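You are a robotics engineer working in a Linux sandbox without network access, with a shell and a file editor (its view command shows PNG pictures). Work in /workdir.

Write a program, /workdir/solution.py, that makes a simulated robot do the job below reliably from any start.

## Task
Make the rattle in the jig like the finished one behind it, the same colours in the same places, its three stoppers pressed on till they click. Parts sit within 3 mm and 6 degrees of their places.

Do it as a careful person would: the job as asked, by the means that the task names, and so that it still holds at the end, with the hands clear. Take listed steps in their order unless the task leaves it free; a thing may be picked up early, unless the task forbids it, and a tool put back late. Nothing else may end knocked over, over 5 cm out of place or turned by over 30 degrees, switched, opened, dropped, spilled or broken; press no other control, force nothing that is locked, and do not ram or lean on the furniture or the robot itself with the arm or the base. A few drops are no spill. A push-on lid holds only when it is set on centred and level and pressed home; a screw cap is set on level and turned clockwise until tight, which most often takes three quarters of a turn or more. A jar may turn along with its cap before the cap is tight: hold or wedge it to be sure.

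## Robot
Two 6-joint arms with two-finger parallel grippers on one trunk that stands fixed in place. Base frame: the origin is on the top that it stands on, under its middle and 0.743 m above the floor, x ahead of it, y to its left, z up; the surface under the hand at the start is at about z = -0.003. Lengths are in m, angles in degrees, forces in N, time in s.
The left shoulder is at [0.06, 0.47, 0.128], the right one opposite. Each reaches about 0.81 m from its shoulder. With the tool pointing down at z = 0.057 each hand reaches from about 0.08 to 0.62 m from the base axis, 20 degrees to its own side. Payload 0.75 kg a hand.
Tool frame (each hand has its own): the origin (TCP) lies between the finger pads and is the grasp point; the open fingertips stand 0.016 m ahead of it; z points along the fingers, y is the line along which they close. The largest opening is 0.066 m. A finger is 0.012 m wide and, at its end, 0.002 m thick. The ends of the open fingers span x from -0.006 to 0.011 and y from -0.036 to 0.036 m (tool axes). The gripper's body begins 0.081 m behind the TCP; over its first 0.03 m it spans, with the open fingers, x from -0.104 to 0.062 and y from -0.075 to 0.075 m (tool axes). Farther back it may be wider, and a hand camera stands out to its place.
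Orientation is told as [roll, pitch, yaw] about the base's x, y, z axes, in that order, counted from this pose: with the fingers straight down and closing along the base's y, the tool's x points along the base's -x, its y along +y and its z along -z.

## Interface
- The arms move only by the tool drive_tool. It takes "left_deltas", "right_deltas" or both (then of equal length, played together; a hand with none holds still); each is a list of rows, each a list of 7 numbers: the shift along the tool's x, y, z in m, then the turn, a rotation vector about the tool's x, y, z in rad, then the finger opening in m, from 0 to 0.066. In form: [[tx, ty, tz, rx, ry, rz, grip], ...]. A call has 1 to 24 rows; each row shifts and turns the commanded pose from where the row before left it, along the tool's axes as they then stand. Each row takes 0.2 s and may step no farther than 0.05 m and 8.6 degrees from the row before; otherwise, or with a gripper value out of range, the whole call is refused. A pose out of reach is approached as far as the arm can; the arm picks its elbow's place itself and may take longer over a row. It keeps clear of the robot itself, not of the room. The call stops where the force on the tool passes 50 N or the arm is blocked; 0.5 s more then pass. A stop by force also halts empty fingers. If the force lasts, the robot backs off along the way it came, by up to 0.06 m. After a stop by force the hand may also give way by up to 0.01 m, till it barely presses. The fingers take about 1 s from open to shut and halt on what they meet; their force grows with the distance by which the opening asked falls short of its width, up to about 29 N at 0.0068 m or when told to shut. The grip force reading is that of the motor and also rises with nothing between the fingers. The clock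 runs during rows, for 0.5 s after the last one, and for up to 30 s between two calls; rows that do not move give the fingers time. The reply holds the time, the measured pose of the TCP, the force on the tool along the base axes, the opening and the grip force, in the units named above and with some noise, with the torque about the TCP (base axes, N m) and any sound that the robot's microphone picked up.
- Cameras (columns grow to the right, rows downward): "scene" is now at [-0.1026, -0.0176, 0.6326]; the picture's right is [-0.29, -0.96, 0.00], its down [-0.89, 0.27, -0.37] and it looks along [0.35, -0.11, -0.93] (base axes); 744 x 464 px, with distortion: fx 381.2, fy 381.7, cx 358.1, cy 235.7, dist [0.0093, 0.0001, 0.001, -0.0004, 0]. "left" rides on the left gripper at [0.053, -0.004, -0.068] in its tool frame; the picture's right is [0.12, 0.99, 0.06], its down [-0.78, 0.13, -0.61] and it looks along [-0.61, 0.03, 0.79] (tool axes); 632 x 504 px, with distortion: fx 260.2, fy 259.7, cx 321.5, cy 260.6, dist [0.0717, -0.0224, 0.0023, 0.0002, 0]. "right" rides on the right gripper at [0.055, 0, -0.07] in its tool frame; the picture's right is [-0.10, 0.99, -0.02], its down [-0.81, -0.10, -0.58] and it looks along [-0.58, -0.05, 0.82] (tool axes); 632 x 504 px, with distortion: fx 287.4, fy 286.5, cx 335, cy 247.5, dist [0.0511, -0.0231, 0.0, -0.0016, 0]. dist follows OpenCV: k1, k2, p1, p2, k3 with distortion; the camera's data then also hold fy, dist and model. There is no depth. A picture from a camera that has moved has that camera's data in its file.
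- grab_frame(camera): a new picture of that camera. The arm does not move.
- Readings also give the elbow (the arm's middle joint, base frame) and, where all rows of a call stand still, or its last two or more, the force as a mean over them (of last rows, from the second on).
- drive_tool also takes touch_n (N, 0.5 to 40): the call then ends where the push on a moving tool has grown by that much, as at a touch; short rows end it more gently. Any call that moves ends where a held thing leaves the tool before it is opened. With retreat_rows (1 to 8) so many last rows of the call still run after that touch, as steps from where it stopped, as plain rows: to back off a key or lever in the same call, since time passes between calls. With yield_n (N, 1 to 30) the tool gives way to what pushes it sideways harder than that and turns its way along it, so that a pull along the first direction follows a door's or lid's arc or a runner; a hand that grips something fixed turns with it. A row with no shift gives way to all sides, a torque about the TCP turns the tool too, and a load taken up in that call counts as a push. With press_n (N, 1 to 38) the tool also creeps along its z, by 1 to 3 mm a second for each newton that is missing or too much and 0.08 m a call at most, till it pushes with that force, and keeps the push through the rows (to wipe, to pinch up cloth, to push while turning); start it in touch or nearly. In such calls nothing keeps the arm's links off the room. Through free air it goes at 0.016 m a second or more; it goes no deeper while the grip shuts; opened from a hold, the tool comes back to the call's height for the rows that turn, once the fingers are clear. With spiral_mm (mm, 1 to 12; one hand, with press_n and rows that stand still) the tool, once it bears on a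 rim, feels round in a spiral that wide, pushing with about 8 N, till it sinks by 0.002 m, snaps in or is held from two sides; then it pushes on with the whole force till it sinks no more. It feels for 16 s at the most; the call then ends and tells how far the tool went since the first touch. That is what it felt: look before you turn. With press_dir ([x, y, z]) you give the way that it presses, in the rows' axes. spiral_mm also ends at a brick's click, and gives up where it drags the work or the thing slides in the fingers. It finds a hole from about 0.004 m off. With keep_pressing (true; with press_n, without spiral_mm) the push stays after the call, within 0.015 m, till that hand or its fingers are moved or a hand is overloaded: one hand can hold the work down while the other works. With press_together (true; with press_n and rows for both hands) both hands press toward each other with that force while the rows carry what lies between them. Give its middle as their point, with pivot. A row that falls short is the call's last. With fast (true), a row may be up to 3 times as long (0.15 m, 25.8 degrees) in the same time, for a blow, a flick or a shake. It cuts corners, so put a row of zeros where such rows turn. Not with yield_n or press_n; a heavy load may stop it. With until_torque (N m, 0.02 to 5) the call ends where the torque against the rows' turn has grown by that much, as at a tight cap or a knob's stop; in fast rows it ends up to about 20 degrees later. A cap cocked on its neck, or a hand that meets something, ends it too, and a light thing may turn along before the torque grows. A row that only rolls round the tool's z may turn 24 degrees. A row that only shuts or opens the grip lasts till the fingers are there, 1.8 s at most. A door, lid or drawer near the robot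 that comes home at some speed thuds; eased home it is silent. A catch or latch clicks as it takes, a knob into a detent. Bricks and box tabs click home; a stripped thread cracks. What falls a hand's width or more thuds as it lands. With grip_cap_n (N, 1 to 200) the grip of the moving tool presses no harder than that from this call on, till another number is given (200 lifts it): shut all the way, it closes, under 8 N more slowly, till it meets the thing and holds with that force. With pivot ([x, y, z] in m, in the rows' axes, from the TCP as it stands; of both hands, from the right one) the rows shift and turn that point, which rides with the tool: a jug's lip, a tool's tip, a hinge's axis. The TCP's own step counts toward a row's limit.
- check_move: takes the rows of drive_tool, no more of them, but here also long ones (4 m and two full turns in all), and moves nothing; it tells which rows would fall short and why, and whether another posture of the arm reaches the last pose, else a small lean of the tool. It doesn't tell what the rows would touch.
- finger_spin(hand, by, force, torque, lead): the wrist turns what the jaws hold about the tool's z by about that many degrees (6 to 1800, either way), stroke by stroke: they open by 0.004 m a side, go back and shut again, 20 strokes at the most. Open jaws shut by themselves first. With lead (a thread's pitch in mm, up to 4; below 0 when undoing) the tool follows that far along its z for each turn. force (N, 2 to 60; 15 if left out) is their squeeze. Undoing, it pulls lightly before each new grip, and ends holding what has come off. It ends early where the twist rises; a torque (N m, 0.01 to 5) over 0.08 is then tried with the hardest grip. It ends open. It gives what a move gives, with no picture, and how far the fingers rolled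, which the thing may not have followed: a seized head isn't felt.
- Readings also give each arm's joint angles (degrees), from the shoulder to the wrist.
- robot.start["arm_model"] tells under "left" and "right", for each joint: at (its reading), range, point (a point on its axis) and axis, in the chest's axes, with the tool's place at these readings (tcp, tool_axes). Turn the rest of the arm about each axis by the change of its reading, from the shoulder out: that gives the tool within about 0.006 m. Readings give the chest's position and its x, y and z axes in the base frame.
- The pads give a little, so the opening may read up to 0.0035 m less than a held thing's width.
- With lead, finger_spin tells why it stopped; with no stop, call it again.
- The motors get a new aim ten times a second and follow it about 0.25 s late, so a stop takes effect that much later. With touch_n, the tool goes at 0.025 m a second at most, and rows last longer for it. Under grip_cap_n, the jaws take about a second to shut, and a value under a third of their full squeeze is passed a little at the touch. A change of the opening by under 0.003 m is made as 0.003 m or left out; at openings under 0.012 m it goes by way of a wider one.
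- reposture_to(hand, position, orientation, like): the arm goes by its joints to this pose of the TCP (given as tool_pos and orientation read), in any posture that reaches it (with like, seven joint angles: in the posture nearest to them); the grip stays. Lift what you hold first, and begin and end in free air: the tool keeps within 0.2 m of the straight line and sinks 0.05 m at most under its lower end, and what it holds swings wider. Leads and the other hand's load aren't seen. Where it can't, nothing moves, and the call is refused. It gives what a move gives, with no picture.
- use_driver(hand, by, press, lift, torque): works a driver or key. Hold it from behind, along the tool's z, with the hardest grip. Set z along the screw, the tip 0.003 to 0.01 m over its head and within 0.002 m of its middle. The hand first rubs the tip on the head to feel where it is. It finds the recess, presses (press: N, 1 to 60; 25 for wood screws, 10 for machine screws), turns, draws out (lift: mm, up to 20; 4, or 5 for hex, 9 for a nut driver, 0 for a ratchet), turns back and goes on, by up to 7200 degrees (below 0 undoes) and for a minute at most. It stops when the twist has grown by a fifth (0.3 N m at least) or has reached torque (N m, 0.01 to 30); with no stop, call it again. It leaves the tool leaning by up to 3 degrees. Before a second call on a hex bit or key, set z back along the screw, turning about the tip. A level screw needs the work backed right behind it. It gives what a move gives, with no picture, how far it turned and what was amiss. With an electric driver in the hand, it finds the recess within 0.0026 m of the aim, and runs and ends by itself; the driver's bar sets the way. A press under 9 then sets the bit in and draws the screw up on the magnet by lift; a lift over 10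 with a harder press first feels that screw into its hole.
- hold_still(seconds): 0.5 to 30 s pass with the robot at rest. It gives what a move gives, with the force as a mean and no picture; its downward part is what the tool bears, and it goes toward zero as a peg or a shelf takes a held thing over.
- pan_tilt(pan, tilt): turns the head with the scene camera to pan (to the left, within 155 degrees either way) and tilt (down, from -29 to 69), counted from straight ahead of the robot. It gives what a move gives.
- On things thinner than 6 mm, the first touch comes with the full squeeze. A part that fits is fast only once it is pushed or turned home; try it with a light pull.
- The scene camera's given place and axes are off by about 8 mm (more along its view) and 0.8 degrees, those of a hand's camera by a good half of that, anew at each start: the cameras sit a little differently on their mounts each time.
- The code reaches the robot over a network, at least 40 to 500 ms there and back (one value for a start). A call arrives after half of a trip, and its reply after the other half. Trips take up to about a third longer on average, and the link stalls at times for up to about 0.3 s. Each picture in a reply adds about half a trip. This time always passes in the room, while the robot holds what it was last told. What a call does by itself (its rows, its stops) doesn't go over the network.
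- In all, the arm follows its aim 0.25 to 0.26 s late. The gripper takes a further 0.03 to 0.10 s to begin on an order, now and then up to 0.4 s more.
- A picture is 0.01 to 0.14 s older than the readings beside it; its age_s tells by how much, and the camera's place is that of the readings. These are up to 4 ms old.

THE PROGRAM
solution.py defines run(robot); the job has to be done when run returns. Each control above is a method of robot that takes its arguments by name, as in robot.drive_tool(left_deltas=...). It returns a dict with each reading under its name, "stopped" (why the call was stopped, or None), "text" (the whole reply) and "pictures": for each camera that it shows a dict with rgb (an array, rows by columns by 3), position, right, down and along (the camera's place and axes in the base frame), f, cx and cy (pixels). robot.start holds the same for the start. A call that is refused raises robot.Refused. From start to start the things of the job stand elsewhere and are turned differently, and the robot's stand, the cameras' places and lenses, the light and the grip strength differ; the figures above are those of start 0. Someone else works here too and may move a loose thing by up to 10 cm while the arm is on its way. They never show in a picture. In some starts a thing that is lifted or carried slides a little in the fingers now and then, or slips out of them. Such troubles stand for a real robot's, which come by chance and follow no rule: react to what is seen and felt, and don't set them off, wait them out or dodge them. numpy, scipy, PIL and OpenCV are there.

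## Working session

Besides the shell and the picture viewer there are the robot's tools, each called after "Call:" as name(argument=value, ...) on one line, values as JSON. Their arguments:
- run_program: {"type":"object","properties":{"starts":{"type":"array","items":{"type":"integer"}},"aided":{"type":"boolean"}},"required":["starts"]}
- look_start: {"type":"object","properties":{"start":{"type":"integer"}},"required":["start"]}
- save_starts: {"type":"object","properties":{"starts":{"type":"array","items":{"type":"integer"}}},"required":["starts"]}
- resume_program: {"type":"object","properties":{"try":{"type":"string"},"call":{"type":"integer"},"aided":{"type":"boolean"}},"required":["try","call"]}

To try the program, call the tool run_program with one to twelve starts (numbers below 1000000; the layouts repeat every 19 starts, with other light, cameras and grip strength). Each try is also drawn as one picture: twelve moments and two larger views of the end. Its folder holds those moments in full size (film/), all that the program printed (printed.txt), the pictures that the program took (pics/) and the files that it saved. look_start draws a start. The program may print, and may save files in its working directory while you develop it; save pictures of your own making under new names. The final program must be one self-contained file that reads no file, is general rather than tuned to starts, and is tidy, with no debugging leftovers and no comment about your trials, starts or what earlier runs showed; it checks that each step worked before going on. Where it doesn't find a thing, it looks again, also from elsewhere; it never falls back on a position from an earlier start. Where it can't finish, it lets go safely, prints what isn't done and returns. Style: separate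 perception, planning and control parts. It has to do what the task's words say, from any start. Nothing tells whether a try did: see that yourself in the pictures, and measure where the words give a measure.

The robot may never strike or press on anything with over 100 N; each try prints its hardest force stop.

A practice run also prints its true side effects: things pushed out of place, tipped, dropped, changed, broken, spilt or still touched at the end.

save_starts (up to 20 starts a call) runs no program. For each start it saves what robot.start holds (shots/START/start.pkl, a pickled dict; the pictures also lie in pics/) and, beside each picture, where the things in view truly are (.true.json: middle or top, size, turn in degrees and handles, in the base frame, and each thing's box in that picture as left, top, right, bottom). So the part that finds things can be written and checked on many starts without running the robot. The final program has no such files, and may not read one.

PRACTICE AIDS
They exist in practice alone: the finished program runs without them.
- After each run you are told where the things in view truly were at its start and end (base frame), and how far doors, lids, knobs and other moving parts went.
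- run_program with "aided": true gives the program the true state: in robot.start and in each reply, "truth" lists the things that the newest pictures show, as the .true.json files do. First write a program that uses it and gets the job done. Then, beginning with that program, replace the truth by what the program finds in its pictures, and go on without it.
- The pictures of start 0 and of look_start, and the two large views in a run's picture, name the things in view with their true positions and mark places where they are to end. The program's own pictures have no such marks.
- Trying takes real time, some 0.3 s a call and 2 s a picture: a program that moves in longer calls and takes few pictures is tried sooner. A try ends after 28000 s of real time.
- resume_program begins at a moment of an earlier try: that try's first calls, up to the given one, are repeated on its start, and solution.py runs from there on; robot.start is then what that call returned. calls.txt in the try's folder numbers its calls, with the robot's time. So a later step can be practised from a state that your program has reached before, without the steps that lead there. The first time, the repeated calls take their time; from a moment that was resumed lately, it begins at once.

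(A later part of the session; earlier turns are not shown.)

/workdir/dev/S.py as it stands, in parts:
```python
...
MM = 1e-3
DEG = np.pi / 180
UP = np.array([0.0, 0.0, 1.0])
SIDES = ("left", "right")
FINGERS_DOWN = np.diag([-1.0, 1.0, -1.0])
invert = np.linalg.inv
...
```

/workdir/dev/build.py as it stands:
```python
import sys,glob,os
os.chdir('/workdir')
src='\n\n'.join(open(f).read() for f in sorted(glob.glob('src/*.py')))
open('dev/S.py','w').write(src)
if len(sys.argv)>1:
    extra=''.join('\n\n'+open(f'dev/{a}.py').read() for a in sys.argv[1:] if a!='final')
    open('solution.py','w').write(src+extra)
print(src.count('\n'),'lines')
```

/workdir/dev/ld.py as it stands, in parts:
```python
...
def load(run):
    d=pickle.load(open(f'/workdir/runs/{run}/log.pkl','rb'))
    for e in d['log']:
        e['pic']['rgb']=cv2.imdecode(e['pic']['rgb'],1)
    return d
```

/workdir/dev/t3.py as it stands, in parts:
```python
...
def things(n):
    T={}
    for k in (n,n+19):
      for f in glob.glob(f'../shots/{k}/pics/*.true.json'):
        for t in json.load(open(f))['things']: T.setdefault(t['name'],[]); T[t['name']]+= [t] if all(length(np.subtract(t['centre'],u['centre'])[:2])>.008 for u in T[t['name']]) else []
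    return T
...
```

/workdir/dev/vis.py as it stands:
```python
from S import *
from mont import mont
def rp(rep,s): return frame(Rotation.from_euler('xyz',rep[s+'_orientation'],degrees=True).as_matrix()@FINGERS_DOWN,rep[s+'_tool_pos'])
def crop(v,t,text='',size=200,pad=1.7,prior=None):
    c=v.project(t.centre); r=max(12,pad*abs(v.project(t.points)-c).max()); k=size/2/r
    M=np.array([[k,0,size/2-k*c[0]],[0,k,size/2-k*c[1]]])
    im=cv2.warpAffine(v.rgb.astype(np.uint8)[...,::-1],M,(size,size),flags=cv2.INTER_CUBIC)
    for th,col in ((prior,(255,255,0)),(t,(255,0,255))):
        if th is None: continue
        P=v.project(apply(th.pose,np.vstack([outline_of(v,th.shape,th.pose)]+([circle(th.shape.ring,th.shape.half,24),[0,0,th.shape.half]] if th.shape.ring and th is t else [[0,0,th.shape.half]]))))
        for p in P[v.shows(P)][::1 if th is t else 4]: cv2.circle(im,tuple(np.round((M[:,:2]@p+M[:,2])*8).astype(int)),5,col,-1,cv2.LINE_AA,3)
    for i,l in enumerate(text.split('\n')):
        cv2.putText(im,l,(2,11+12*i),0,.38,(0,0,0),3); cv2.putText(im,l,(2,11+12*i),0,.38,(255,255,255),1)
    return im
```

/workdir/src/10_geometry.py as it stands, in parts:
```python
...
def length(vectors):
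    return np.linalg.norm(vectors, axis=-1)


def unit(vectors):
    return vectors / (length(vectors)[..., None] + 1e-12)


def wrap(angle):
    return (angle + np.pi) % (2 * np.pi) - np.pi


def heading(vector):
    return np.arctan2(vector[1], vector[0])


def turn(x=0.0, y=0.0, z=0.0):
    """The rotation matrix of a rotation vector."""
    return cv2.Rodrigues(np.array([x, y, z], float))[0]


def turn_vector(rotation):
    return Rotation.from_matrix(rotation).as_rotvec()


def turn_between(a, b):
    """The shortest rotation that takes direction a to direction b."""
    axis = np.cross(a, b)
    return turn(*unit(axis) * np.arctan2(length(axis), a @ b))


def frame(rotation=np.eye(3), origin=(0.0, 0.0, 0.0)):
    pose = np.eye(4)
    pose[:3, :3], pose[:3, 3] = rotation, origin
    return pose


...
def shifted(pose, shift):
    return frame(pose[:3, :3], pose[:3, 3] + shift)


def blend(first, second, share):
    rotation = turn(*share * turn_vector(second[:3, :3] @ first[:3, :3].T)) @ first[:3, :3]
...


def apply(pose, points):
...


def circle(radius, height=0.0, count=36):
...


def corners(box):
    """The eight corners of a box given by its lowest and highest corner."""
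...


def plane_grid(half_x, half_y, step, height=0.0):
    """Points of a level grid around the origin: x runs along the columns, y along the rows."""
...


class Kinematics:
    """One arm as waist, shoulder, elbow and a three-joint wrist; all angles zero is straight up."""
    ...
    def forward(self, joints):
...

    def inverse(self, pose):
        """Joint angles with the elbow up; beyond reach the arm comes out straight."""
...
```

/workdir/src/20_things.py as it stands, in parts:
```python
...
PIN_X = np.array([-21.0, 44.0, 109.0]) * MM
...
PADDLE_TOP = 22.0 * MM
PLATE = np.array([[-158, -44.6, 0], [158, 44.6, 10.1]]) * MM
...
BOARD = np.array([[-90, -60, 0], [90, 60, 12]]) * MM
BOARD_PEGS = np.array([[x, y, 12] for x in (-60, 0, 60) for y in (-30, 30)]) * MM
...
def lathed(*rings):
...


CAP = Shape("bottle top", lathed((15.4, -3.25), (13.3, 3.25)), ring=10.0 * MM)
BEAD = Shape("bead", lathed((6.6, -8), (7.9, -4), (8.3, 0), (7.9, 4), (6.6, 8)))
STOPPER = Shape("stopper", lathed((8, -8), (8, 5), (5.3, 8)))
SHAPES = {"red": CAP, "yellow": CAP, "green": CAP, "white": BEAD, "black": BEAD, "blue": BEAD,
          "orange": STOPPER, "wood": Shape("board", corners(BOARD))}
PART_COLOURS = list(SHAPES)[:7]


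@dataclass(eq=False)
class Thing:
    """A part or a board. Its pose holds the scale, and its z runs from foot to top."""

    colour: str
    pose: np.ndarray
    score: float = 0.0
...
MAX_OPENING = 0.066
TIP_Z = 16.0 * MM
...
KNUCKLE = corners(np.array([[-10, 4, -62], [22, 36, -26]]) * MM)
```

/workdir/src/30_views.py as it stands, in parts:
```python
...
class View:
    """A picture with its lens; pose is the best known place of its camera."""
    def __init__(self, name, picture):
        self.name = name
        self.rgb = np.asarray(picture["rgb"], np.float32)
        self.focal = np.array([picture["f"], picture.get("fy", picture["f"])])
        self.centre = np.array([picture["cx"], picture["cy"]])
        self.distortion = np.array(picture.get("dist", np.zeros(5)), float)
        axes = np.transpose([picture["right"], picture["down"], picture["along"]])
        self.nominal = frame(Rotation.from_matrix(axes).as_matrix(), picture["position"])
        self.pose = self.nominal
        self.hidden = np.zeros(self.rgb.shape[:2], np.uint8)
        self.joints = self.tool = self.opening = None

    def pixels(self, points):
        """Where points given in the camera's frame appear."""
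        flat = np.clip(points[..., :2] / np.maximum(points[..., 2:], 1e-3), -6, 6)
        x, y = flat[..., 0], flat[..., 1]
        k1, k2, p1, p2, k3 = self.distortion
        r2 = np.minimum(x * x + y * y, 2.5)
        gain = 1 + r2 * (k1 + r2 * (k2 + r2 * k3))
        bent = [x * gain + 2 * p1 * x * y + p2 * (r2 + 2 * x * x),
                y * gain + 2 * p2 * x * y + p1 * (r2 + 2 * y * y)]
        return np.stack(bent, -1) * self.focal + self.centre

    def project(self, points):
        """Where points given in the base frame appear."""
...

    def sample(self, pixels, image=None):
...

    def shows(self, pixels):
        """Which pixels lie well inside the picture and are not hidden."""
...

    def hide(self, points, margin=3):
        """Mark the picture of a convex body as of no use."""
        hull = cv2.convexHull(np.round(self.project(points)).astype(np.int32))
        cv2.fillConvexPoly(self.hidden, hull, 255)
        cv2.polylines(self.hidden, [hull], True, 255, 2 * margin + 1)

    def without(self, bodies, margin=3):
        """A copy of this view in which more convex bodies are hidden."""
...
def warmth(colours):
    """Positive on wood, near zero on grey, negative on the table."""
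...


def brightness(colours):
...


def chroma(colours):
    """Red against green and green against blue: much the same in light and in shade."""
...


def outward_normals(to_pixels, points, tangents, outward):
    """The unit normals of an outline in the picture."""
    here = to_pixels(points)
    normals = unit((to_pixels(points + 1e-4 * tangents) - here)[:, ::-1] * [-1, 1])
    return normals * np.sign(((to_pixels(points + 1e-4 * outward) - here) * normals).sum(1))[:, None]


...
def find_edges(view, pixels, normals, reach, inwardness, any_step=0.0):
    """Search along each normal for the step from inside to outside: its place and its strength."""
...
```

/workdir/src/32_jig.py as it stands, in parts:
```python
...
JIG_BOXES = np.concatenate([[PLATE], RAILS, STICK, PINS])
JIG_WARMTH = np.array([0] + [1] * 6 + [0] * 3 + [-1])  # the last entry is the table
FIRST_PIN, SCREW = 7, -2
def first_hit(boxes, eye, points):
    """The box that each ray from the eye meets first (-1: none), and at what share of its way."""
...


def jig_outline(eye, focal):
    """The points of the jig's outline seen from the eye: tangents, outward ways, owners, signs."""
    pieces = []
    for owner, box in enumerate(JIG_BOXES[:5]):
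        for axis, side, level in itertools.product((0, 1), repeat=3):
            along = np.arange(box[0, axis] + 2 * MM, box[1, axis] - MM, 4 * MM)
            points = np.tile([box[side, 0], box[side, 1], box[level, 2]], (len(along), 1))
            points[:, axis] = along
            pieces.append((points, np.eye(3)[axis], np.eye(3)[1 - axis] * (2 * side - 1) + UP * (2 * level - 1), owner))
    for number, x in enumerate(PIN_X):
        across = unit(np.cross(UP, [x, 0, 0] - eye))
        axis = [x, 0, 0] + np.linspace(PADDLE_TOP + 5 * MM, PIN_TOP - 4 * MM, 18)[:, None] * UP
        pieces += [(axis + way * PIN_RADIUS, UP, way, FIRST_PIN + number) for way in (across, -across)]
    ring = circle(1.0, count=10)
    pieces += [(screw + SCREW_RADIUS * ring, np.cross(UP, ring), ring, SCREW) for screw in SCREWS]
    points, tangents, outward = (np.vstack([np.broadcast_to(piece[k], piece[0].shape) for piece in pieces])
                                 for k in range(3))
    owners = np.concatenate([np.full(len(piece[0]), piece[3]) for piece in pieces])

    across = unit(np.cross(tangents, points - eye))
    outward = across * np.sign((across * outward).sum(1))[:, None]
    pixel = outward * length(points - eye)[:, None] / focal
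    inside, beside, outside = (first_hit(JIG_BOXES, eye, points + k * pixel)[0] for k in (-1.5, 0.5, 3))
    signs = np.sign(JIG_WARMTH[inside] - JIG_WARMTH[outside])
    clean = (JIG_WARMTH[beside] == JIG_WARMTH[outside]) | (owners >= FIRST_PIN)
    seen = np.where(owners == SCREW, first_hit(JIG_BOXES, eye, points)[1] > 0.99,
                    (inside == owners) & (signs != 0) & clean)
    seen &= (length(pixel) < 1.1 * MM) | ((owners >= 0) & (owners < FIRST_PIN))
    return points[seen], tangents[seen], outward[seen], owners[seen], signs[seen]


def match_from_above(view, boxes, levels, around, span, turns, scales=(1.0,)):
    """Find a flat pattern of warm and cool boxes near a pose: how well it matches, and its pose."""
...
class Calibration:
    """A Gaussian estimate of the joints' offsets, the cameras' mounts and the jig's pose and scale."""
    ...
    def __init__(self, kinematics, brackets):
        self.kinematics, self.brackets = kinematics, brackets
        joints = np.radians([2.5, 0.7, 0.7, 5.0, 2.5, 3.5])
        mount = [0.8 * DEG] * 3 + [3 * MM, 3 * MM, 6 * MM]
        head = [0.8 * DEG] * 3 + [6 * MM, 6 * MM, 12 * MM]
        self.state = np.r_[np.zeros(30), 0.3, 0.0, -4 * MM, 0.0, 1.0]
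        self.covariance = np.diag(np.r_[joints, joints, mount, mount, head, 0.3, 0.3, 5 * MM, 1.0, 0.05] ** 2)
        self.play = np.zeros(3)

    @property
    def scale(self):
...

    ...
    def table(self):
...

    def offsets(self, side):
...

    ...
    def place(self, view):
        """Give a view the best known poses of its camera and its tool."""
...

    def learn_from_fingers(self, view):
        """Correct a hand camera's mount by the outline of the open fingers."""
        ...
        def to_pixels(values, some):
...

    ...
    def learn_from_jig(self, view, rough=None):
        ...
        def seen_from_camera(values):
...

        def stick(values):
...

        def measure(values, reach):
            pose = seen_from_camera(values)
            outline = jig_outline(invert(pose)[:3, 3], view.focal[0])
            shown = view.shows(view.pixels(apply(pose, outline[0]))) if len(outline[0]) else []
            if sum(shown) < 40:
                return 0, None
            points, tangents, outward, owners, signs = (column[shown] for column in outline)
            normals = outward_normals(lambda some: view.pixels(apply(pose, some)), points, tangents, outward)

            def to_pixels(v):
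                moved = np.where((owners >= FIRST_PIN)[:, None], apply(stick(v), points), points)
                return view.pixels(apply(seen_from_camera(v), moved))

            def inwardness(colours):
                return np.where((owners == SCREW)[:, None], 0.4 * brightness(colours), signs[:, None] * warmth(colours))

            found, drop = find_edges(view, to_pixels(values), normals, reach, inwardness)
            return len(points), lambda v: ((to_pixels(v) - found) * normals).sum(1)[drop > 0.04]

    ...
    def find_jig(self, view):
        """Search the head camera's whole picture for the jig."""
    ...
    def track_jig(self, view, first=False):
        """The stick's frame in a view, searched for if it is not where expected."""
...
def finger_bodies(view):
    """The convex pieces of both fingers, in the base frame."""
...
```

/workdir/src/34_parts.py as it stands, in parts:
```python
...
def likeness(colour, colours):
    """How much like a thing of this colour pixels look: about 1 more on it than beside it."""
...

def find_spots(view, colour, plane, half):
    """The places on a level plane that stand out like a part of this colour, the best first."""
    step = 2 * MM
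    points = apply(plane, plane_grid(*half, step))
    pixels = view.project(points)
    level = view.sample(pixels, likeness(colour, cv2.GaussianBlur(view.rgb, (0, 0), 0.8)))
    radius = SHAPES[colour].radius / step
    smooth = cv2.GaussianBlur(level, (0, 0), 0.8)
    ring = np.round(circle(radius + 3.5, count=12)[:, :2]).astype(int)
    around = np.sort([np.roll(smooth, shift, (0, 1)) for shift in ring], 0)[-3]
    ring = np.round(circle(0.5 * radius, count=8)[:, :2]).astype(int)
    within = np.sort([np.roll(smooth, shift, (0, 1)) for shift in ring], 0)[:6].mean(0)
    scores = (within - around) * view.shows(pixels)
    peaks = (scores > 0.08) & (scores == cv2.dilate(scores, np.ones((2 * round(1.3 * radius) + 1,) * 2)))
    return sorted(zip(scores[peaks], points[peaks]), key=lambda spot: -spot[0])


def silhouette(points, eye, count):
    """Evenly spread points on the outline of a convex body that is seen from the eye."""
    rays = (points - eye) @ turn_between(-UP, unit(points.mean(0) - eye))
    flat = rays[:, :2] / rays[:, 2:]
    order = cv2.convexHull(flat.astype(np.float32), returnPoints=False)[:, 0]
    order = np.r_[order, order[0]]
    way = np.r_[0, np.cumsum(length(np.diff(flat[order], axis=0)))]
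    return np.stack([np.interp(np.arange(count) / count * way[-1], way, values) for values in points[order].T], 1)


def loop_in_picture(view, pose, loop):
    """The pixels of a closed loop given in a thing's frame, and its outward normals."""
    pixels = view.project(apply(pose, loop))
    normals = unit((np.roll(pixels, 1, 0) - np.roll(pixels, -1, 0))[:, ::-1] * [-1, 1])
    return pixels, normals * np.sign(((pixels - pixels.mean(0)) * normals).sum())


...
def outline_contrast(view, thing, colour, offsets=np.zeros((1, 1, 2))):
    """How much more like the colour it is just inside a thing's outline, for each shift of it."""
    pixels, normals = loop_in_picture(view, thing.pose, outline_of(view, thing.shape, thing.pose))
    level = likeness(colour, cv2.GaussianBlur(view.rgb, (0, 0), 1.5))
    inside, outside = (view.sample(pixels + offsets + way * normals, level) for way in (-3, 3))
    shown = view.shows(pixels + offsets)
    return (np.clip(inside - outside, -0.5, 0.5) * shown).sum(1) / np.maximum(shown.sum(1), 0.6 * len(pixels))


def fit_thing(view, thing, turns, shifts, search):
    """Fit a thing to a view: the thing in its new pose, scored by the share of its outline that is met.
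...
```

View /workdir/dev/v.png

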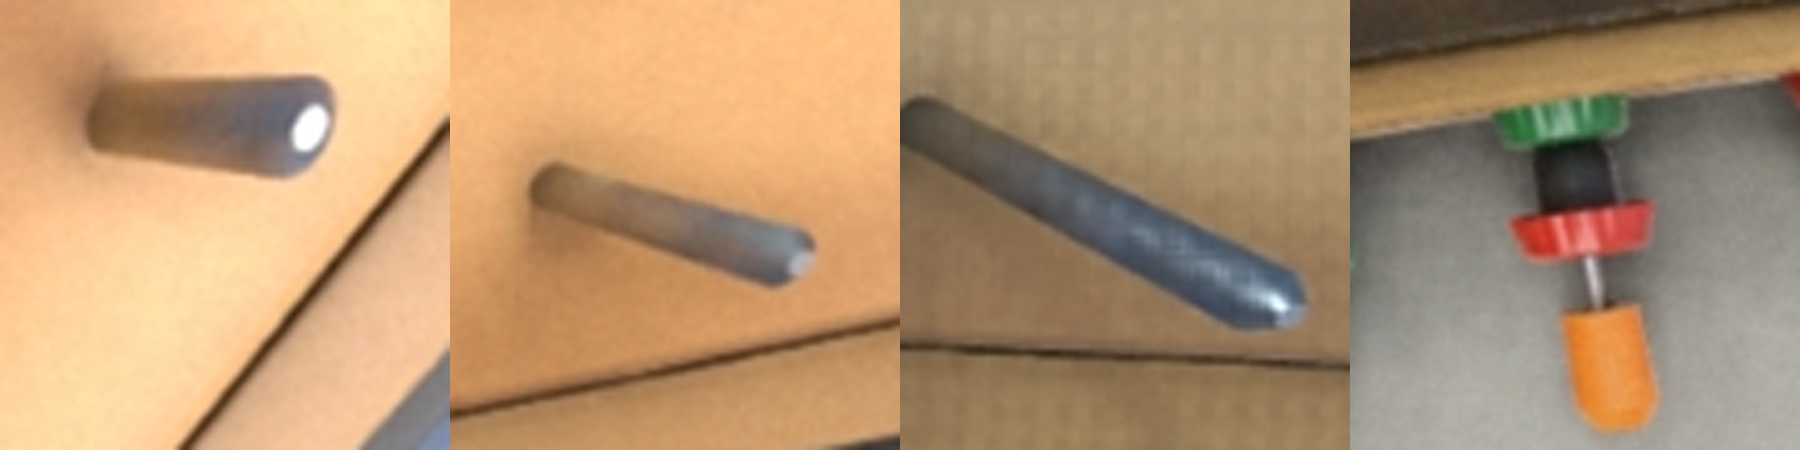

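```bash
cd /workdir; python3 - <<'E'
p='src/20_things.py'; s=open(p).read()
s=s.replace('''PART_COLOURS = list(SHAPES)[:7]
''','''PART_COLOURS = list(SHAPES)[:7]
PIN = lathed((2.0, 22.0), (2.0, 60.7), (0.8, 63.2))
LAYERS = (CAP, BEAD, CAP, STOPPER)
SEATS = np.array([25.25, 36.5, 42.1, 62.8]) * MM  # the heights of the layers' middles

# The finished rattle leans back on its stand; the stand's frame lies on the table under it.
STAND = np.array([[[-172, -46, 0], [172, 66, 92]], [[-162, -28, 0], [162, 72, 156]]]) * MM
ON_STAND = frame(turn(x=-20 * DEG), [0, 0, 109 * MM]) @ frame(origin=[0, 0, -40.5 * MM])
''').replace("lathed((6.6, -8), (7.9, -4), (8.3, 0), (7.9, 4), (6.6, 8))","lathed((7.0, -8), (8.1, -4), (8.5, 0), (8.1, 4), (7.0, 8))")
s+='''
# The robot's fixed parts, in the base frame: the arms' plates and housings, and the head's post.
ROBOT = np.array([[[-205, 360, 0], [170, 580, 12]], [[-190, 395, 0], [135, 545, 110]],
                  [[-205, -580, 0], [170, -360, 12]], [[-190, -545, 0], [135, -395, 110]],
                  [[-52, -52, 0], [52, 52, 50]], [[-110, -32, 0], [34, 32, 400]]]) * MM
'''
open(p,'w').write(s)

p='src/34_parts.py'; s=open(p).read()
a=s.index('def silhouette'); b=s.index('def loop_in_picture'); sil=s[a:b]; s=s[:a]+s[b:]
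s=s.replace('''def find_spots''','''def likeness_picture(view, colour):
    if colour not in view.cache:
        view.cache[colour] = likeness(colour, cv2.GaussianBlur(view.rgb, (0, 0), 1.0))
    return view.cache[colour]


def find_spots''').replace("likeness(colour, cv2.GaussianBlur(view.rgb, (0, 0), 0.8))","likeness_picture(view, colour)").replace("likeness(colour, cv2.GaussianBlur(view.rgb, (0, 0), 1.5))","likeness_picture(view, colour)")
s+='''

def confirmed(view, part):
    """Whether a fitted part has the outline and the colour that it should have."""
    if part.score < 0.55:
        return False
    rivals = [colour for colour in PART_COLOURS if (SHAPES[colour] is CAP) == (part.shape is CAP)]
    contrasts = {colour: outline_contrast(view, part, colour)[0] for colour in rivals}
    return contrasts[part.colour] > max(0.1, 0.7 * max(contrasts.values()))


def locate_part(view, colour, point, scale):
    """The part that stands or lies near a point, or None."""
    def fitted(rotation, turns):
        return fit_thing(view, Thing(colour, frame(rotation * scale, point)), np.radians(turns), 10 * MM, 7 * MM)

    best = fitted(np.eye(3), 1.5)
    if SHAPES[colour] is not CAP and best.score < 0.9:
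        lying = max((fitted(turn(z=angle * DEG) @ turn(y=90 * DEG), [1.5, 1.5, 25]) for angle in range(0, 360, 40)),
                    key=lambda part: part.score)
        best = lying if lying.score > max(best.score + 0.08, 0.7) else best
    return best if confirmed(view, best) else None
'''
open(p,'w').write(s)
p='src/30_views.py'; s=open(p).read()
s=s.replace("def outward_normals",sil+"def outward_normals").replace("        self.joints = self.tool = self.opening = None\n","        self.joints = self.tool = self.opening = None\n        self.cache = {}\n")
s=s.replace('''        hull = cv2.convexHull(np.round(self.project(points)).astype(np.int32))
        cv2.fillConvexPoly(self.hidden, hull, 255)
        cv2.polylines(self.hidden, [hull], True, 255, 2 * margin + 1)
''','''        points = apply(invert(self.pose), points)
        front, behind = points[points[:, 2] > 0.01][:, None], points[points[:, 2] <= 0.01]
        cut = front + (behind - front) * (front[..., 2:] - 0.01) / (front - behind)[..., 2:]
        if len(front):
            hull = cv2.convexHull(np.round(self.pixels(np.vstack([*front, *cut]))).astype(np.int32))
            cv2.fillConvexPoly(self.hidden, hull, 255)
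            cv2.polylines(self.hidden, [hull], True, 255, 2 * margin + 1)
''').replace("flat = np.clip(points[..., :2] / np.maximum(points[..., 2:], 1e-3), -6, 6)","flat = points[..., :2] / np.maximum(points[..., 2:], 0.01)").replace("        r2 = np.minimum(x * x + y * y, 2.5)\n","        r2 = np.minimum(x * x + y * y, 2.5)\n")
s=s.replace('''        x, y = flat[..., 0], flat[..., 1]
        k1, k2, p1, p2, k3 = self.distortion
        r2 = np.minimum(x * x + y * y, 2.5)
        gain = 1 + r2 * (k1 + r2 * (k2 + r2 * k3))
        bent = [x * gain + 2 * p1 * x * y + p2 * (r2 + 2 * x * x),
                y * gain + 2 * p2 * x * y + p1 * (r2 + 2 * y * y)]
        return np.stack(bent, -1) * self.focal + self.centre
''','''        x, y = np.moveaxis(np.clip(flat, -2, 2), -1, 0)
        k1, k2, p1, p2, k3 = self.distortion
        r2 = np.minimum(x * x + y * y, 2.5)
        gain = 1 + r2 * (k1 + r2 * (k2 + r2 * k3))
        skew = np.stack([2 * p1 * x * y + p2 * (r2 + 2 * x * x), 2 * p2 * x * y + p1 * (r2 + 2 * y * y)], -1)
        return (flat * gain[..., None] + skew) * self.focal + self.centre
''')
open(p,'w').write(s)

p='src/32_jig.py'; s=open(p).read()
s=s.replace('''def jig_outline(eye, focal):
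    """The points of the jig's outline seen from the eye: tangents, outward ways, owners, signs."""''','''def seat(pin, layer):
    """The pose of a part on the stick."""
    return frame(origin=[PIN_X[pin], 0, SEATS[layer]])


def stack_bodies(pose, filled):
    """The parts on a stick that holds so many on each pin, as convex bodies."""
    return [apply(pose @ seat(pin, layer), LAYERS[layer].points * 1.08)
            for pin, count in enumerate(filled) for layer in range(count)]


def jig_outline(eye, focal, filled):
    """The points of the jig's outline seen from the eye: tangents, outward ways, owners, signs."""''')
a=s.index("        across = unit(np.cross(UP, [x, 0, 0] - eye))"); b=s.index("    ring = circle(1.0")
s=s[:a]+'''        loop = silhouette(PIN + [x, 0, 0], eye, 50)
        bare = loop[:, 2] > np.r_[PADDLE_TOP, SEATS + [shape.half for shape in LAYERS]][filled[number]] + 3 * MM
        pieces.append((loop[bare], unit(np.roll(loop, 1, 0) - np.roll(loop, -1, 0))[bare],
                       (loop - loop.mean(0))[bare], FIRST_PIN + number))
'''+s[b:]
s=s.replace('''    clean = (JIG_WARMTH[beside] == JIG_WARMTH[outside]) | (owners >= FIRST_PIN)
    seen = np.where(owners == SCREW, first_hit(JIG_BOXES, eye, points)[1] > 0.99,
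                    (inside == owners) & (signs != 0) & clean)
''','''    clean = (inside == owners) & (signs != 0) & (JIG_WARMTH[beside] == JIG_WARMTH[outside])
    seen = np.where(owners == SCREW, first_hit(JIG_BOXES, eye, points)[1] > 0.99, clean | (owners >= FIRST_PIN))
''')
s=s.replace('''            outline = jig_outline(invert(pose)[:3, 3], view.focal[0])
            shown = view.shows(view.pixels(apply(pose, outline[0]))) if len(outline[0]) else []
            if sum(shown) < 40:
                return 0, None
''','''            outline = jig_outline(invert(pose)[:3, 3], view.focal[0], self.filled)
            pixels = view.pixels(apply(pose, outline[0]))
            uncovered = view.without(stack_bodies(view.pose @ pose, self.filled)).shows(pixels)
            shown = np.where(outline[3] >= FIRST_PIN, view.shows(pixels), uncovered)
            if shown.sum() < 40:
                return 0, None
''')
s=s.replace('''                moved = np.where((owners >= FIRST_PIN)[:, None], apply(stick(v), points), points)
                return view.pixels(apply(seen_from_camera(v), moved))
''','''                return view.pixels(apply(seen_from_camera(v), np.where(pins, apply(stick(v), points), points)))
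''').replace('''            normals = outward_normals(lambda some: view.pixels(apply(pose, some)), points, tangents, outward)
''','''            normals = outward_normals(lambda some: view.pixels(apply(pose, some)), points, tangents, outward)
            pins, screws = (owners >= FIRST_PIN)[:, None], (owners == SCREW)[:, None]
''').replace('''                return np.where((owners == SCREW)[:, None], 0.4 * brightness(colours), signs[:, None] * warmth(colours))

            found, drop = find_edges(view, to_pixels(values), normals, reach, inwardness)''','''                return np.select([pins, screws], [-length(chroma(colours)), 0.4 * brightness(colours)],
                                 signs[:, None] * warmth(colours))

            found, drop = find_edges(view, to_pixels(values), normals, reach, inwardness, 0.15 * pins)''')
s=s.replace("        self.play = np.zeros(3)\n","        self.play = np.zeros(3)\n        self.filled = [0, 0, 0]  # how many parts are on each pin\n")
open(p,'w').write(s)
E
cat > src/36_bench.py <<'E'
# ======================================================================================
# Perception: the map of the table
# ======================================================================================


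def name_colour(shape, colour, stopper):
    """The name of a part's colour; a stopper in the same light tells how bright white would be."""
    if shape is CAP:
        hues = {"red": 0 * DEG, "yellow": 78 * DEG, "green": 140 * DEG}
        return min(hues, key=lambda name: abs(wrap(heading(chroma(colour)) - hues[name])))
    if likeness("blue", colour) > 0.2 and colour.max() > 0.3 * stopper.max():
        return "blue"
    return "white" if colour.min() > 0.42 * stopper.max() else "black"


class Bench:
    """What is known of the things on the table."""

    def __init__(self, calibration):
        self.calibration = calibration
        self.stand_from_jig = None
        self.boards = []
        self.parts = []  # the loose ones; a score over 1 marks those that were seen from near by

    @property
    def ground(self):
        """The jig's frame without its scale."""
        jig = self.calibration.jig()
        return frame(jig[:3, :3] / self.calibration.scale, jig[:3, 3])

    @property
    def stand(self):
        return self.ground @ self.stand_from_jig

    def find_stand(self, view):
        """Look behind the jig for the row of three stoppers on the finished rattle."""
        known = self.stand_from_jig is not None
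        around = self.stand_from_jig if known else frame(origin=[0, 0.25, 0])
        shifts = plane_grid(*(0.03, 0.04) if known else (0.15, 0.15), 2 * MM)
        level = cv2.GaussianBlur(likeness_picture(view, "orange"), (0, 0), 1.0 if view.name == "scene" else 5.0)

        def orange(pin, aside):
            point = apply(around @ ON_STAND @ seat(pin, 3), [aside, 0, 0])
            return view.sample(view.project(apply(self.ground, point + shifts)), level)

        scores = sum(np.sqrt(np.maximum(orange(pin, 0) - (orange(pin, 0.025) + orange(pin, -0.025)) / 2, 0))
                     for pin in range(3)) / 3
        if scores.max() > 0.3:
            self.stand_from_jig = shifted(around, shifts.reshape(-1, 3)[scores.argmax()])
        return scores.max() > 0.3

    def read_pattern(self, view):
        """The finished rattle's colours, pin by pin from the bottom up, or None."""
        pattern = []
        for pin in range(3):
            guess = Thing("orange", self.stand @ ON_STAND @ seat(pin, 3))
            stopper = fit_thing(view, guess, 0.5 * DEG, 4 * MM, 10 * MM)
            front = heading(apply(invert(stopper.pose), view.pose[:3, 3]))
            colours = []
            for shape, height in zip(LAYERS, SEATS - SEATS[3] - [0, 3 * MM, 0, 0]):
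                points = [turn(z=front + angle) @ [0.95 * shape.radius, 0, height] for angle in np.linspace(-0.8, 0.8, 15)]
                pixels = view.project(apply(stopper.pose, points))
                if stopper.score < 0.5 or view.shows(pixels).mean() < 0.6:
                    return None
                colours.append(np.median(view.sample(pixels[view.shows(pixels)]), 0))
            pattern.append((*(name_colour(LAYERS[k], colours[k], colours[3]) for k in range(3)), "orange"))
        return tuple(pattern)

    def open_table(self, view):
        """A copy of a view in which the stand, the robot's feet and the mounted parts are hidden."""
        bodies = [apply(self.stand, corners(box)) for box in STAND] + [corners(box) for box in ROBOT[[1, 3, 4]]]
        return view.without(bodies + stack_bodies(self.calibration.jig(), self.calibration.filled), 1)

    def find_boards(self, view):
        jig = self.calibration.jig()
        view, self.boards = self.open_table(view).without([apply(jig, corners(PLATE))], 0), []
        for _ in range(2):
            score, pose = match_from_above(view, BOARD[None], [1], jig, 0.55, np.arange(0, 180, 4) * DEG)
            if score > 0.65:
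                self.boards.append(fit_thing(view, Thing("wood", pose), [1e-4, 1e-4, 3 * DEG], [0.01, 0.01, 1e-4], 4 * MM))
                view.hide(self.boards[-1].points, 0)
        return len(self.boards) == 2

    def spot_parts(self, view):
        """Take the likeliest spots of each colour in a head camera's view for the loose parts."""
        view = self.open_table(view)
        plane = frame(origin=[0.2, 0, self.calibration.table + 14 * MM])
        self.parts = [Thing(colour, frame(np.eye(3) * self.calibration.scale, point), min(score, 1.0))
                      for colour in PART_COLOURS for score, point in find_spots(view, colour, plane, (0.45, 0.68))[:4]]

    def examine(self, view, point):
        """Bring the map up to date around a point, by a hand camera's view."""
        view = self.open_table(view)
        for number, board in enumerate(self.boards):
            if length(board.centre - point) < 0.16:
                found = fit_thing(view, board, [1e-4, 1e-4, 3 * DEG], [0.01, 0.01, 2 * MM], 20 * MM)
                self.boards[number] = found if found.score > 0.6 else board
        plane = frame(origin=[*point[:2], self.calibration.table + 14 * MM])
        seen = []
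        for colour in PART_COLOURS:
            for score, spot in find_spots(view, colour, plane, (0.15, 0.15))[:4]:
                part = locate_part(view, colour, spot, self.calibration.scale) if score > 0.12 else None
                if part is not None:
                    seen.append(Thing(colour, part.pose, 1 + part.score))
        unseen = [part for part in self.parts if length(part.centre - point) > 0.1
                  or not view.shows(view.project(part.centre + circle(part.radius + 5 * MM))).all()]
        self.parts = []
        for part in sorted(seen, key=lambda part: -part.score) + unseen:
            if all(length(part.centre - other.centre) > 13 * MM for other in self.parts):
                self.parts.append(part)
        return [part for part in self.parts if part in seen]

    def obstacles(self, spare=None):
        """All that stands on the table, but for one part, as rows of x, y, yaw, half sizes, rounding and top."""
        def block(pose, box):
            middle, half = apply(pose, box.mean(0)), length(pose[:3, 0]) * (box[1] - box[0]) / 2
            return [*middle[:2], heading(pose[:, 0]), *half[:2], 0, middle[2] + half[2]]

        def post(point, radius, height):
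            return [*point[:2], 0, 0, 0, radius, point[2] + height]

        jig = self.calibration.jig()
        rows = [block(np.eye(4), box) for box in ROBOT] + [block(jig, box) for box in JIG_BOXES]
        rows += [block(self.stand, box) for box in (*STAND, BEYOND_STAND)]
        rows += [post(body.mean(0), np.ptp(body[:, 0]) / 2, np.ptp(body[:, 2]) / 2)
                 for body in stack_bodies(jig, self.calibration.filled)]
        for board in self.boards:
            rows += [block(board.pose, BOARD)] + [post(peg, 2 * MM, 6 * MM) for peg in apply(board.pose, BOARD_PEGS)]
        rows += [post(part.centre, part.radius, part.half) for part in self.parts if part is not spare]
        return np.array(rows)
E
sed -i 's|^ON_STAND = |BEYOND_STAND = np.array([[-2000, 200, 0], [2000, 2000, 2000]]) * MM  # the hands keep out of it\nON_STAND = |' src/20_things.py
cat > src/40_planning.py <<'E'
# ======================================================================================
# Planning
# ======================================================================================

PAD = np.array([2.7 * MM, 0.0, TIP_Z - 4.5 * MM])  # where the middle of a held part lies in the tool's frame
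FINGER_POINTS = np.array([[x, y, 16 - up] for up in (0, 3, 6, 9, 13, 18, 24, 32, 42)
                          for x in np.linspace(-3 - 0.16 * up, 8 + 0.27 * up, 4) for y in (0, 2 + 0.27 * up)]) * MM
PALM_POINTS = np.vstack([plane_grid(83, 75, 25, -81) * [83 / 75, 1, 1] - [21, 0, 0],
                         corners(np.array([[35, -30, -130], [80, 30, -66]])),
                         circle(60, -150, 8), circle(60, -220, 8)]) * MM
YAWS = np.arange(0, 360, 7.5) * DEG


def hand_pose(point, yaw, pitch=0.0, own=PAD):
    """The tool facing along yaw, its fingers swung forward by pitch, with its own point at a point."""
    rotation = turn(z=yaw) @ turn(y=-pitch) @ FINGERS_DOWN
    return frame(rotation, point - rotation @ own)


def facing(pose):
    return heading(pose[:, 1]) - 90 * DEG


def level_distances(points, obstacles):
    """The distance of each point from each obstacle as seen from above; negative inside."""
    x, y, yaw, half_x, half_y, rounding, _ = obstacles.T
    offset = (points[:, :1] - x + 1j * (points[:, 1:2] - y)) * np.exp(-1j * yaw)
    along, across = abs(offset.real) - half_x, abs(offset.imag) - half_y
    return np.hypot(np.maximum(along, 0), np.maximum(across, 0)) + np.minimum(np.maximum(along, across), 0) - rounding


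@dataclass
class Grasp:
    side: str
    pose: np.ndarray
    opening: float
    cost: float


class Planner:
    """Chooses poses and paths that the arms can reach and that keep clear of the things."""

    def __init__(self, bench):
        self.bench, self.calibration = bench, bench.calibration

    def shoulder(self, side):
        return self.calibration.kinematics[side].shoulder

    def bearing(self, side, point):
        return heading(point - self.shoulder(side))

    def reaches(self, side, pose, rise=0.0):
        kinematics = self.calibration.kinematics[side]
        return all(kinematics.slack(kinematics.inverse(shifted(pose, UP * up)) - self.calibration.offsets(side)) > 0
                   for up in {0.0, rise})

    def gaps(self, pose, opening, obstacles):
        """The room around each point of the hand, less a margin that grows away from the fingertips."""
        finger = np.vstack([FINGER_POINTS, KNUCKLE]) + [0, opening / 2, 0]
        own = np.vstack([finger, finger * [1, -1, 1], PALM_POINTS])
        points = apply(pose, own)
        room = np.maximum(level_distances(points, obstacles), points[:, 2:] - obstacles[:, 6]).min(1)
        return np.minimum(room, points[:, 2] - self.calibration.table + 5 * MM) - 0.08 * (TIP_Z - own[:, 2])

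    def free(self, side, pose, margin=15 * MM):
        return (abs(wrap(facing(pose) - self.bearing(side, pose[:3, 3]))) < 155 * DEG and self.reaches(side, pose, 0.02)
                and self.gaps(pose, MAX_OPENING, self.bench.obstacles()).min() > margin)

    def swing(self, side, start, goal, tuck):
        """A path around the shoulder, drawn in by tuck half way."""
        shoulder = self.shoulder(side) * [1, 1, 0]
        ends, leans = [], []
        for pose in (start, goal):
            bearing = self.bearing(side, pose[:3, 3])
            ends.append([length((pose[:3, 3] - shoulder)[:2]), pose[2, 3], bearing, bearing + wrap(facing(pose) - bearing)])
            leans.append(frame(turn(z=-facing(pose)) @ pose[:3, :3]))
        steps = abs(np.subtract(*ends)) / [0.035, 0.035, 4 * DEG, 7.5 * DEG]
        path = []
        for share in np.linspace(0, 1, int(steps.max() + tuck / 0.03) + 3):
            radius, height, bearing, yaw = np.average(ends, 0, [1 - share, share])
            point = shoulder + turn(z=bearing) @ [radius - tuck * np.sin(np.pi * share), 0, height]
            path.append(frame(turn(z=yaw) @ blend(*leans, share)[:3, :3], point))
        return path

    def route(self, side, start, goal, opening):
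        """The lowest clear path that rises, swings across and comes down on the goal, or None."""
        obstacles = self.bench.obstacles()
        for height, tuck in itertools.product(self.calibration.table + np.arange(0.06, 0.27, 0.02), (0, 0.06, 0.14)):
            first, last = (shifted(pose, UP * max(height - pose[2, 3], 0)) for pose in (start, goal))
            path = self.swing(side, first, last, tuck)
            if all(self.gaps(shifted(pose, -20 * MM * UP), width, obstacles).min() > 0 and self.reaches(side, pose)
                   and self.gaps(pose, width, obstacles)[:len(FINGER_POINTS)].min() > 20 * MM
                   for pose in path[1:] for width in (0.0, opening)):
                return path + [goal]
        return None

    def parking(self, side):
        inward = -np.sign(self.shoulder(side)[1])
        for bearing in inward * np.radians([0, 15, -15, 30, -30, 45, 60, 75, 90]):
            pose = hand_pose(self.shoulder(side) + turn(z=bearing) @ [0.2, 0, 0.08], bearing)
            if self.free(side, pose):
                return pose
        return None

    def viewpoint(self, side, point, yaw, height, behind):
        """A pose with the camera so high over and so far behind a point, facing about along yaw."""
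        camera = self.calibration.brackets[side][:3, 3]
        outward = np.cross(turn(z=self.bearing(side, point))[:, 0], UP)
        choices = itertools.product(np.arange(-180, 180, 15) * DEG, np.arange(0, 50, 8) * DEG, (0, 0.03, 0.07))
        for swerve, lean, rise in sorted(choices, key=lambda c: abs(c[0]) + 3 * c[1] + 40 * c[2]):
            rotation = turn(*lean * outward) @ hand_pose(point, yaw + swerve)[:3, :3]
            sight = turn(*lean * outward) @ turn(z=yaw + swerve) @ [behind, 0, -height - rise]
            pose = frame(rotation, point + sight * (height + rise) / min(sight[2], -0.01) - rotation @ camera)
            if self.free(side, pose):
                return pose
        return None

    def threading_side(self):
        middle = apply(self.calibration.jig(), [PIN_X[1], 0, 0])
        return min(SIDES, key=lambda side: length(middle - self.shoulder(side)))

    def grasp(self, side, part, yaw_now=None):
        """The best way for one hand to take a part across its axis, or None."""
        lying = abs(part.axis[2]) < 0.7
        yaws = heading(part.axis) + np.array([0, np.pi]) if lying else YAWS
        bearing = self.bearing(side, part.centre)
        obstacles = self.bench.obstacles(part)
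        for pitches in ([-33, 33], [-22, 22]) if lying else ([0], [-12, 12], [-24, 24], [36]):
            grasps = []
            for yaw, pitch, slack in itertools.product(yaws, np.radians(pitches), (14 * MM, 8 * MM)):
                pose = hand_pose(part.centre, yaw, pitch)
                if abs(wrap(yaw - bearing)) < 155 * DEG and self.reaches(side, pose, 0.08):
                    gaps = self.gaps(shifted(pose, UP * 2 * MM), 2 * part.radius + slack, obstacles)
                    cost = (np.exp(-gaps / (2.5 * MM)).sum() - 60 * slack + 0.1 * abs(wrap(yaw - bearing))
                            + (0 if yaw_now is None else 0.3 * abs(wrap(yaw - yaw_now))))
                    grasps += [Grasp(side, pose, 2 * part.radius + slack, cost)] * int(gaps.min() > 0)
            if grasps:
                return min(grasps, key=lambda grasp: grasp.cost)
        return None

    def carry(self, side, grip, point, yaw, opening, lean=0.0):
        """A tool pose that holds a part upright at a point, facing about along yaw, or None.

        grip is the part's pose in the tool's frame; lean is how far short of upright it may stay.
        """
        axis = FINGERS_DOWN @ unit(grip[:3, 2])
        righting = turn_vector(turn_between(axis, UP))
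        rotation = turn(*unit(righting) * max(length(righting) - lean, 0)) @ FINGERS_DOWN
        obstacles = self.bench.obstacles()
        for swerve in sorted(wrap(YAWS), key=abs):
            pose = frame(turn(z=yaw + swerve) @ rotation, point) @ frame(origin=-grip[:3, 3])
            if (abs(wrap(yaw + swerve - self.bearing(side, point))) < 155 * DEG and self.reaches(side, pose, 0.06)
                    and self.gaps(shifted(pose, UP * 8 * MM), opening, obstacles).min() > 2 * MM):
                return pose
        return None

    def free_spots(self):
        """Bare places on the table within easy reach of both arms, the best first."""
        points = (plane_grid(0.2, 0.15, 0.01) + [0.22, 0, self.calibration.table]).reshape(-1, 3)
        obstacles = self.bench.obstacles()
        room = level_distances(points, obstacles)
        tall = obstacles[:, 6] > self.calibration.table + 0.085
        reach = np.max([length((points - self.shoulder(side))[:, :2]) for side in SIDES], 0)
        merit = np.minimum(room.min(1), 0.06) + 0.5 * np.minimum(room[:, tall].min(1), 0.13) - 0.5 * reach
        return [points[k] for k in np.argsort(-merit) if room[k].min() > 0.03 and reach[k] < 0.56]
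E
cat > src/50_control.py <<'E'
# ======================================================================================
# Control
# ======================================================================================


class Mishap(Exception):
    """A step did not work out; it may be tried again."""


def read_pose(reply, side):
    rotation = Rotation.from_euler("xyz", reply[f"{side}_orientation"], degrees=True).as_matrix()
    return frame(rotation @ FINGERS_DOWN, reply[f"{side}_tool_pos"])


class Arm:
    """Moves one hand to true poses, allowing for the joints' offsets and their friction."""

    PLAY = np.radians([0.15, 0.9, 0.33, 0.16, 0.22, 0.13])  # how far a moving joint trails its command

    def __init__(self, robot, side, calibration):
        self.robot, self.side, self.calibration = robot, side, calibration
        self.kinematics = calibration.kinematics[side]
        self.reply = robot.start
        self.command = read_pose(self.reply, side)
        self.width = min(self.opening, MAX_OPENING)
        self.lag = np.zeros(6)

    @property
    def opening(self):
        return self.reply[f"{self.side}_opening"]

    @property
    def joints(self):
        return self.kinematics.inverse(read_pose(self.reply, self.side))

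    @property
    def pose(self):
        return self.kinematics.forward(self.joints + self.calibration.offsets(self.side))

    def drive(self, commands, **options):
        """Send commanded poses as rows, cut into steps that the robot accepts."""
        poses = [self.command]
        for command in commands:
            step = invert(poses[-1]) @ command
            count = int(max(length(step[:3, 3]) / 0.048, length(turn_vector(step[:3, :3])) / (8.4 * DEG))) + 1
            poses += [blend(poses[-1], command, (k + 1) / count) for k in range(count)]
        steps = [invert(before) @ after for before, after in zip(poses, poses[1:])]
        rows = [np.r_[step[:3, 3], turn_vector(step[:3, :3]), self.width].tolist() for step in steps]
        self.command = poses[-1]
        for first in range(0, len(rows), 24):
            self.reply = self.robot.drive_tool(**{f"{self.side}_deltas": rows[first:first + 24]}, **options)
            if self.reply["stopped"]:
                self.command, self.lag = read_pose(self.reply, self.side), np.zeros(6)
                raise Mishap(f"the {self.side} arm was stopped: {self.reply['stopped']}")

    def follow(self, path):
        """Pass through true poses; each joint's command leads it by its play."""
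        joints = self.joints
        bias = self.kinematics.inverse(self.command) - joints - self.lag
        commands = []
        for pose in path:
            target = self.kinematics.inverse(pose) - self.calibration.offsets(self.side)
            self.lag = np.clip(self.lag + 8 * (target - joints), -self.PLAY, self.PLAY)
            commands.append(self.kinematics.forward(target + bias + self.lag))
            joints = target
        self.drive(commands)

    def glide(self, goal, step=8 * MM):
        """Go straight to a pose in steps of the given length."""
        start = self.pose
        count = int(length((goal - start)[:3, 3]) / step) + 1
        self.follow([blend(start, goal, (k + 1) / count) for k in range(count)])

    def settle(self, goal, sideways=0.8 * MM, upward=1.0 * MM):
        """Correct the pose till the fingertips are where the goal has them; the wrist does the last bit."""
        for _ in range(8):
            pose = self.pose
            miss = apply(goal, PAD) - apply(pose, PAD)
            if abs(miss[2]) > upward or length(miss[:2]) > max(3 * MM, sideways):
                self.follow([goal])
            elif length(miss[:2]) > sideways:
                wrist = apply(pose, -self.kinematics.links[2] * UP)
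                lever = apply(pose, PAD) - wrist
                self.follow([frame(turn_between(lever, lever + miss * [1, 1, 0]), wrist) @ shifted(pose, -wrist)])
            else:
                break

    def set_width(self, width, **options):
        self.width = float(np.clip(width, 0, MAX_OPENING))
        self.drive([self.command] * 3, **options)

    def look(self):
        """A new view of the hand's camera, with the fingers hidden."""
        view = View(self.side, self.robot.grab_frame(camera=self.side)["pictures"][self.side])
        view.opening = self.opening
        self.calibration.place(view)
        return view.without(finger_bodies(view))
E
python3 dev/build.py; cd dev; cat > t9.py <<'E'
from vis import *
from ld import *
import time,json
np.set_printoptions(linewidth=200,suppress=True,precision=3)
for run in ['007_start3','007_start19','007_start4','007_start14']:
    d=load(run); st=pickle.load(open(f'../shots/{run.split("start")[1]}/start.pkl','rb'))
    kin={s:Kinematics(st['arm_model'][s],st['chest position']) for s in SIDES}
    cal=Calibration(kin,{s:invert(rp(st,s))@View(s,st['pictures'][s]).nominal for s in SIDES}); b=Bench(cal)
    sv=View('scene',d['log'][0]['pic']); cal.place(sv); t=time.time(); print(run,cal.find_jig(sv),b.find_stand(sv),b.stand_from_jig[:2,3],time.time()-t)
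    for i in range(1,22):
        e=d['log'][i]; side='right'
        v=View(side,e['pic']); v.opening=e['rep'][side+'_opening']; cal.place(v)
        if i==1: cal.learn_from_fingers(v)
        v=v.without(finger_bodies(v)); r=cal.track_jig(v,i==1)
        if r is None: print('lost',i)
        if i<4: print(b.find_stand(v),b.stand_from_jig[:2,3],b.read_pattern(v))
    cal.place(sv); t=time.time(); print(b.find_boards(sv),[(x.centre,x.score) for x in b.boards],time.time()-t,cal.scale); b.spot_parts(sv); print(time.time()-t,Planner(b).free_spots()[0])
for n in range(38):
    st=pickle.load(open(f'../shots/{n}/start.pkl','rb'))
    kin={s:Kinematics(st['arm_model'][s],st['chest position']) for s in SIDES}
    cal=Calibration(kin,{s:invert(rp(st,s))@View(s,st['pictures'][s]).nominal for s in SIDES}); b=Bench(cal); P=Planner(b)
    sv=View('scene',st['pictures']['scene']); cal.place(sv); j=cal.find_jig(sv); s=j and b.find_stand(sv)
    print(n,j,s and (b.stand_from_jig[:2,3],b.find_boards(sv),P.free_spots()[0][:2],[P.route(k,rp(st,k),P.parking(k),.066) is not None for k in SIDES]))
E
python3 t9.py
```

```text
1180 linesTraceback (most recent call last):
  File "/workdir/dev/t9.py", line 1, in <module>
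    from vis import *
  File "/workdir/dev/vis.py", line 1, in <module>
    from S import *
  File "/workdir/dev/S.py", line 924, in <module>
    PALM_POINTS = np.vstack([plane_grid(83, 75, 25, -81) * [83 / 75, 1, 1] - [21, 0, 0],
                  ~~~~~~~~~^^^^^^^^^^^^^^^^^^^^^^^^^^^^^^^^^^^^^^^^^^^^^^^^^^^^^^^^^^^^^
                             corners(np.array([[35, -30, -130], [80, 30, -66]])),
                             ^^^^^^^^^^^^^^^^^^^^^^^^^^^^^^^^^^^^^^^^^^^^^^^^^^^^
                             circle(60, -150, 8), circle(60, -220, 8)]) * MM
                             ^^^^^^^^^^^^^^^^^^^^^^^^^^^^^^^^^^^^^^^^^^
    return _nx.concatenate(arrs, 0, dtype=dtype, casting=casting)
           ~~~~~~~~~~~~~~~^^^^^^^^^^^^^^^^^^^^^^^^^^^^^^^^^^^^^^^
ValueError: all the input arrays must have same number of dimensions, but the array at index 0 has 3 dimension(s) and the array at index 1 has 2 dimension(s)
```

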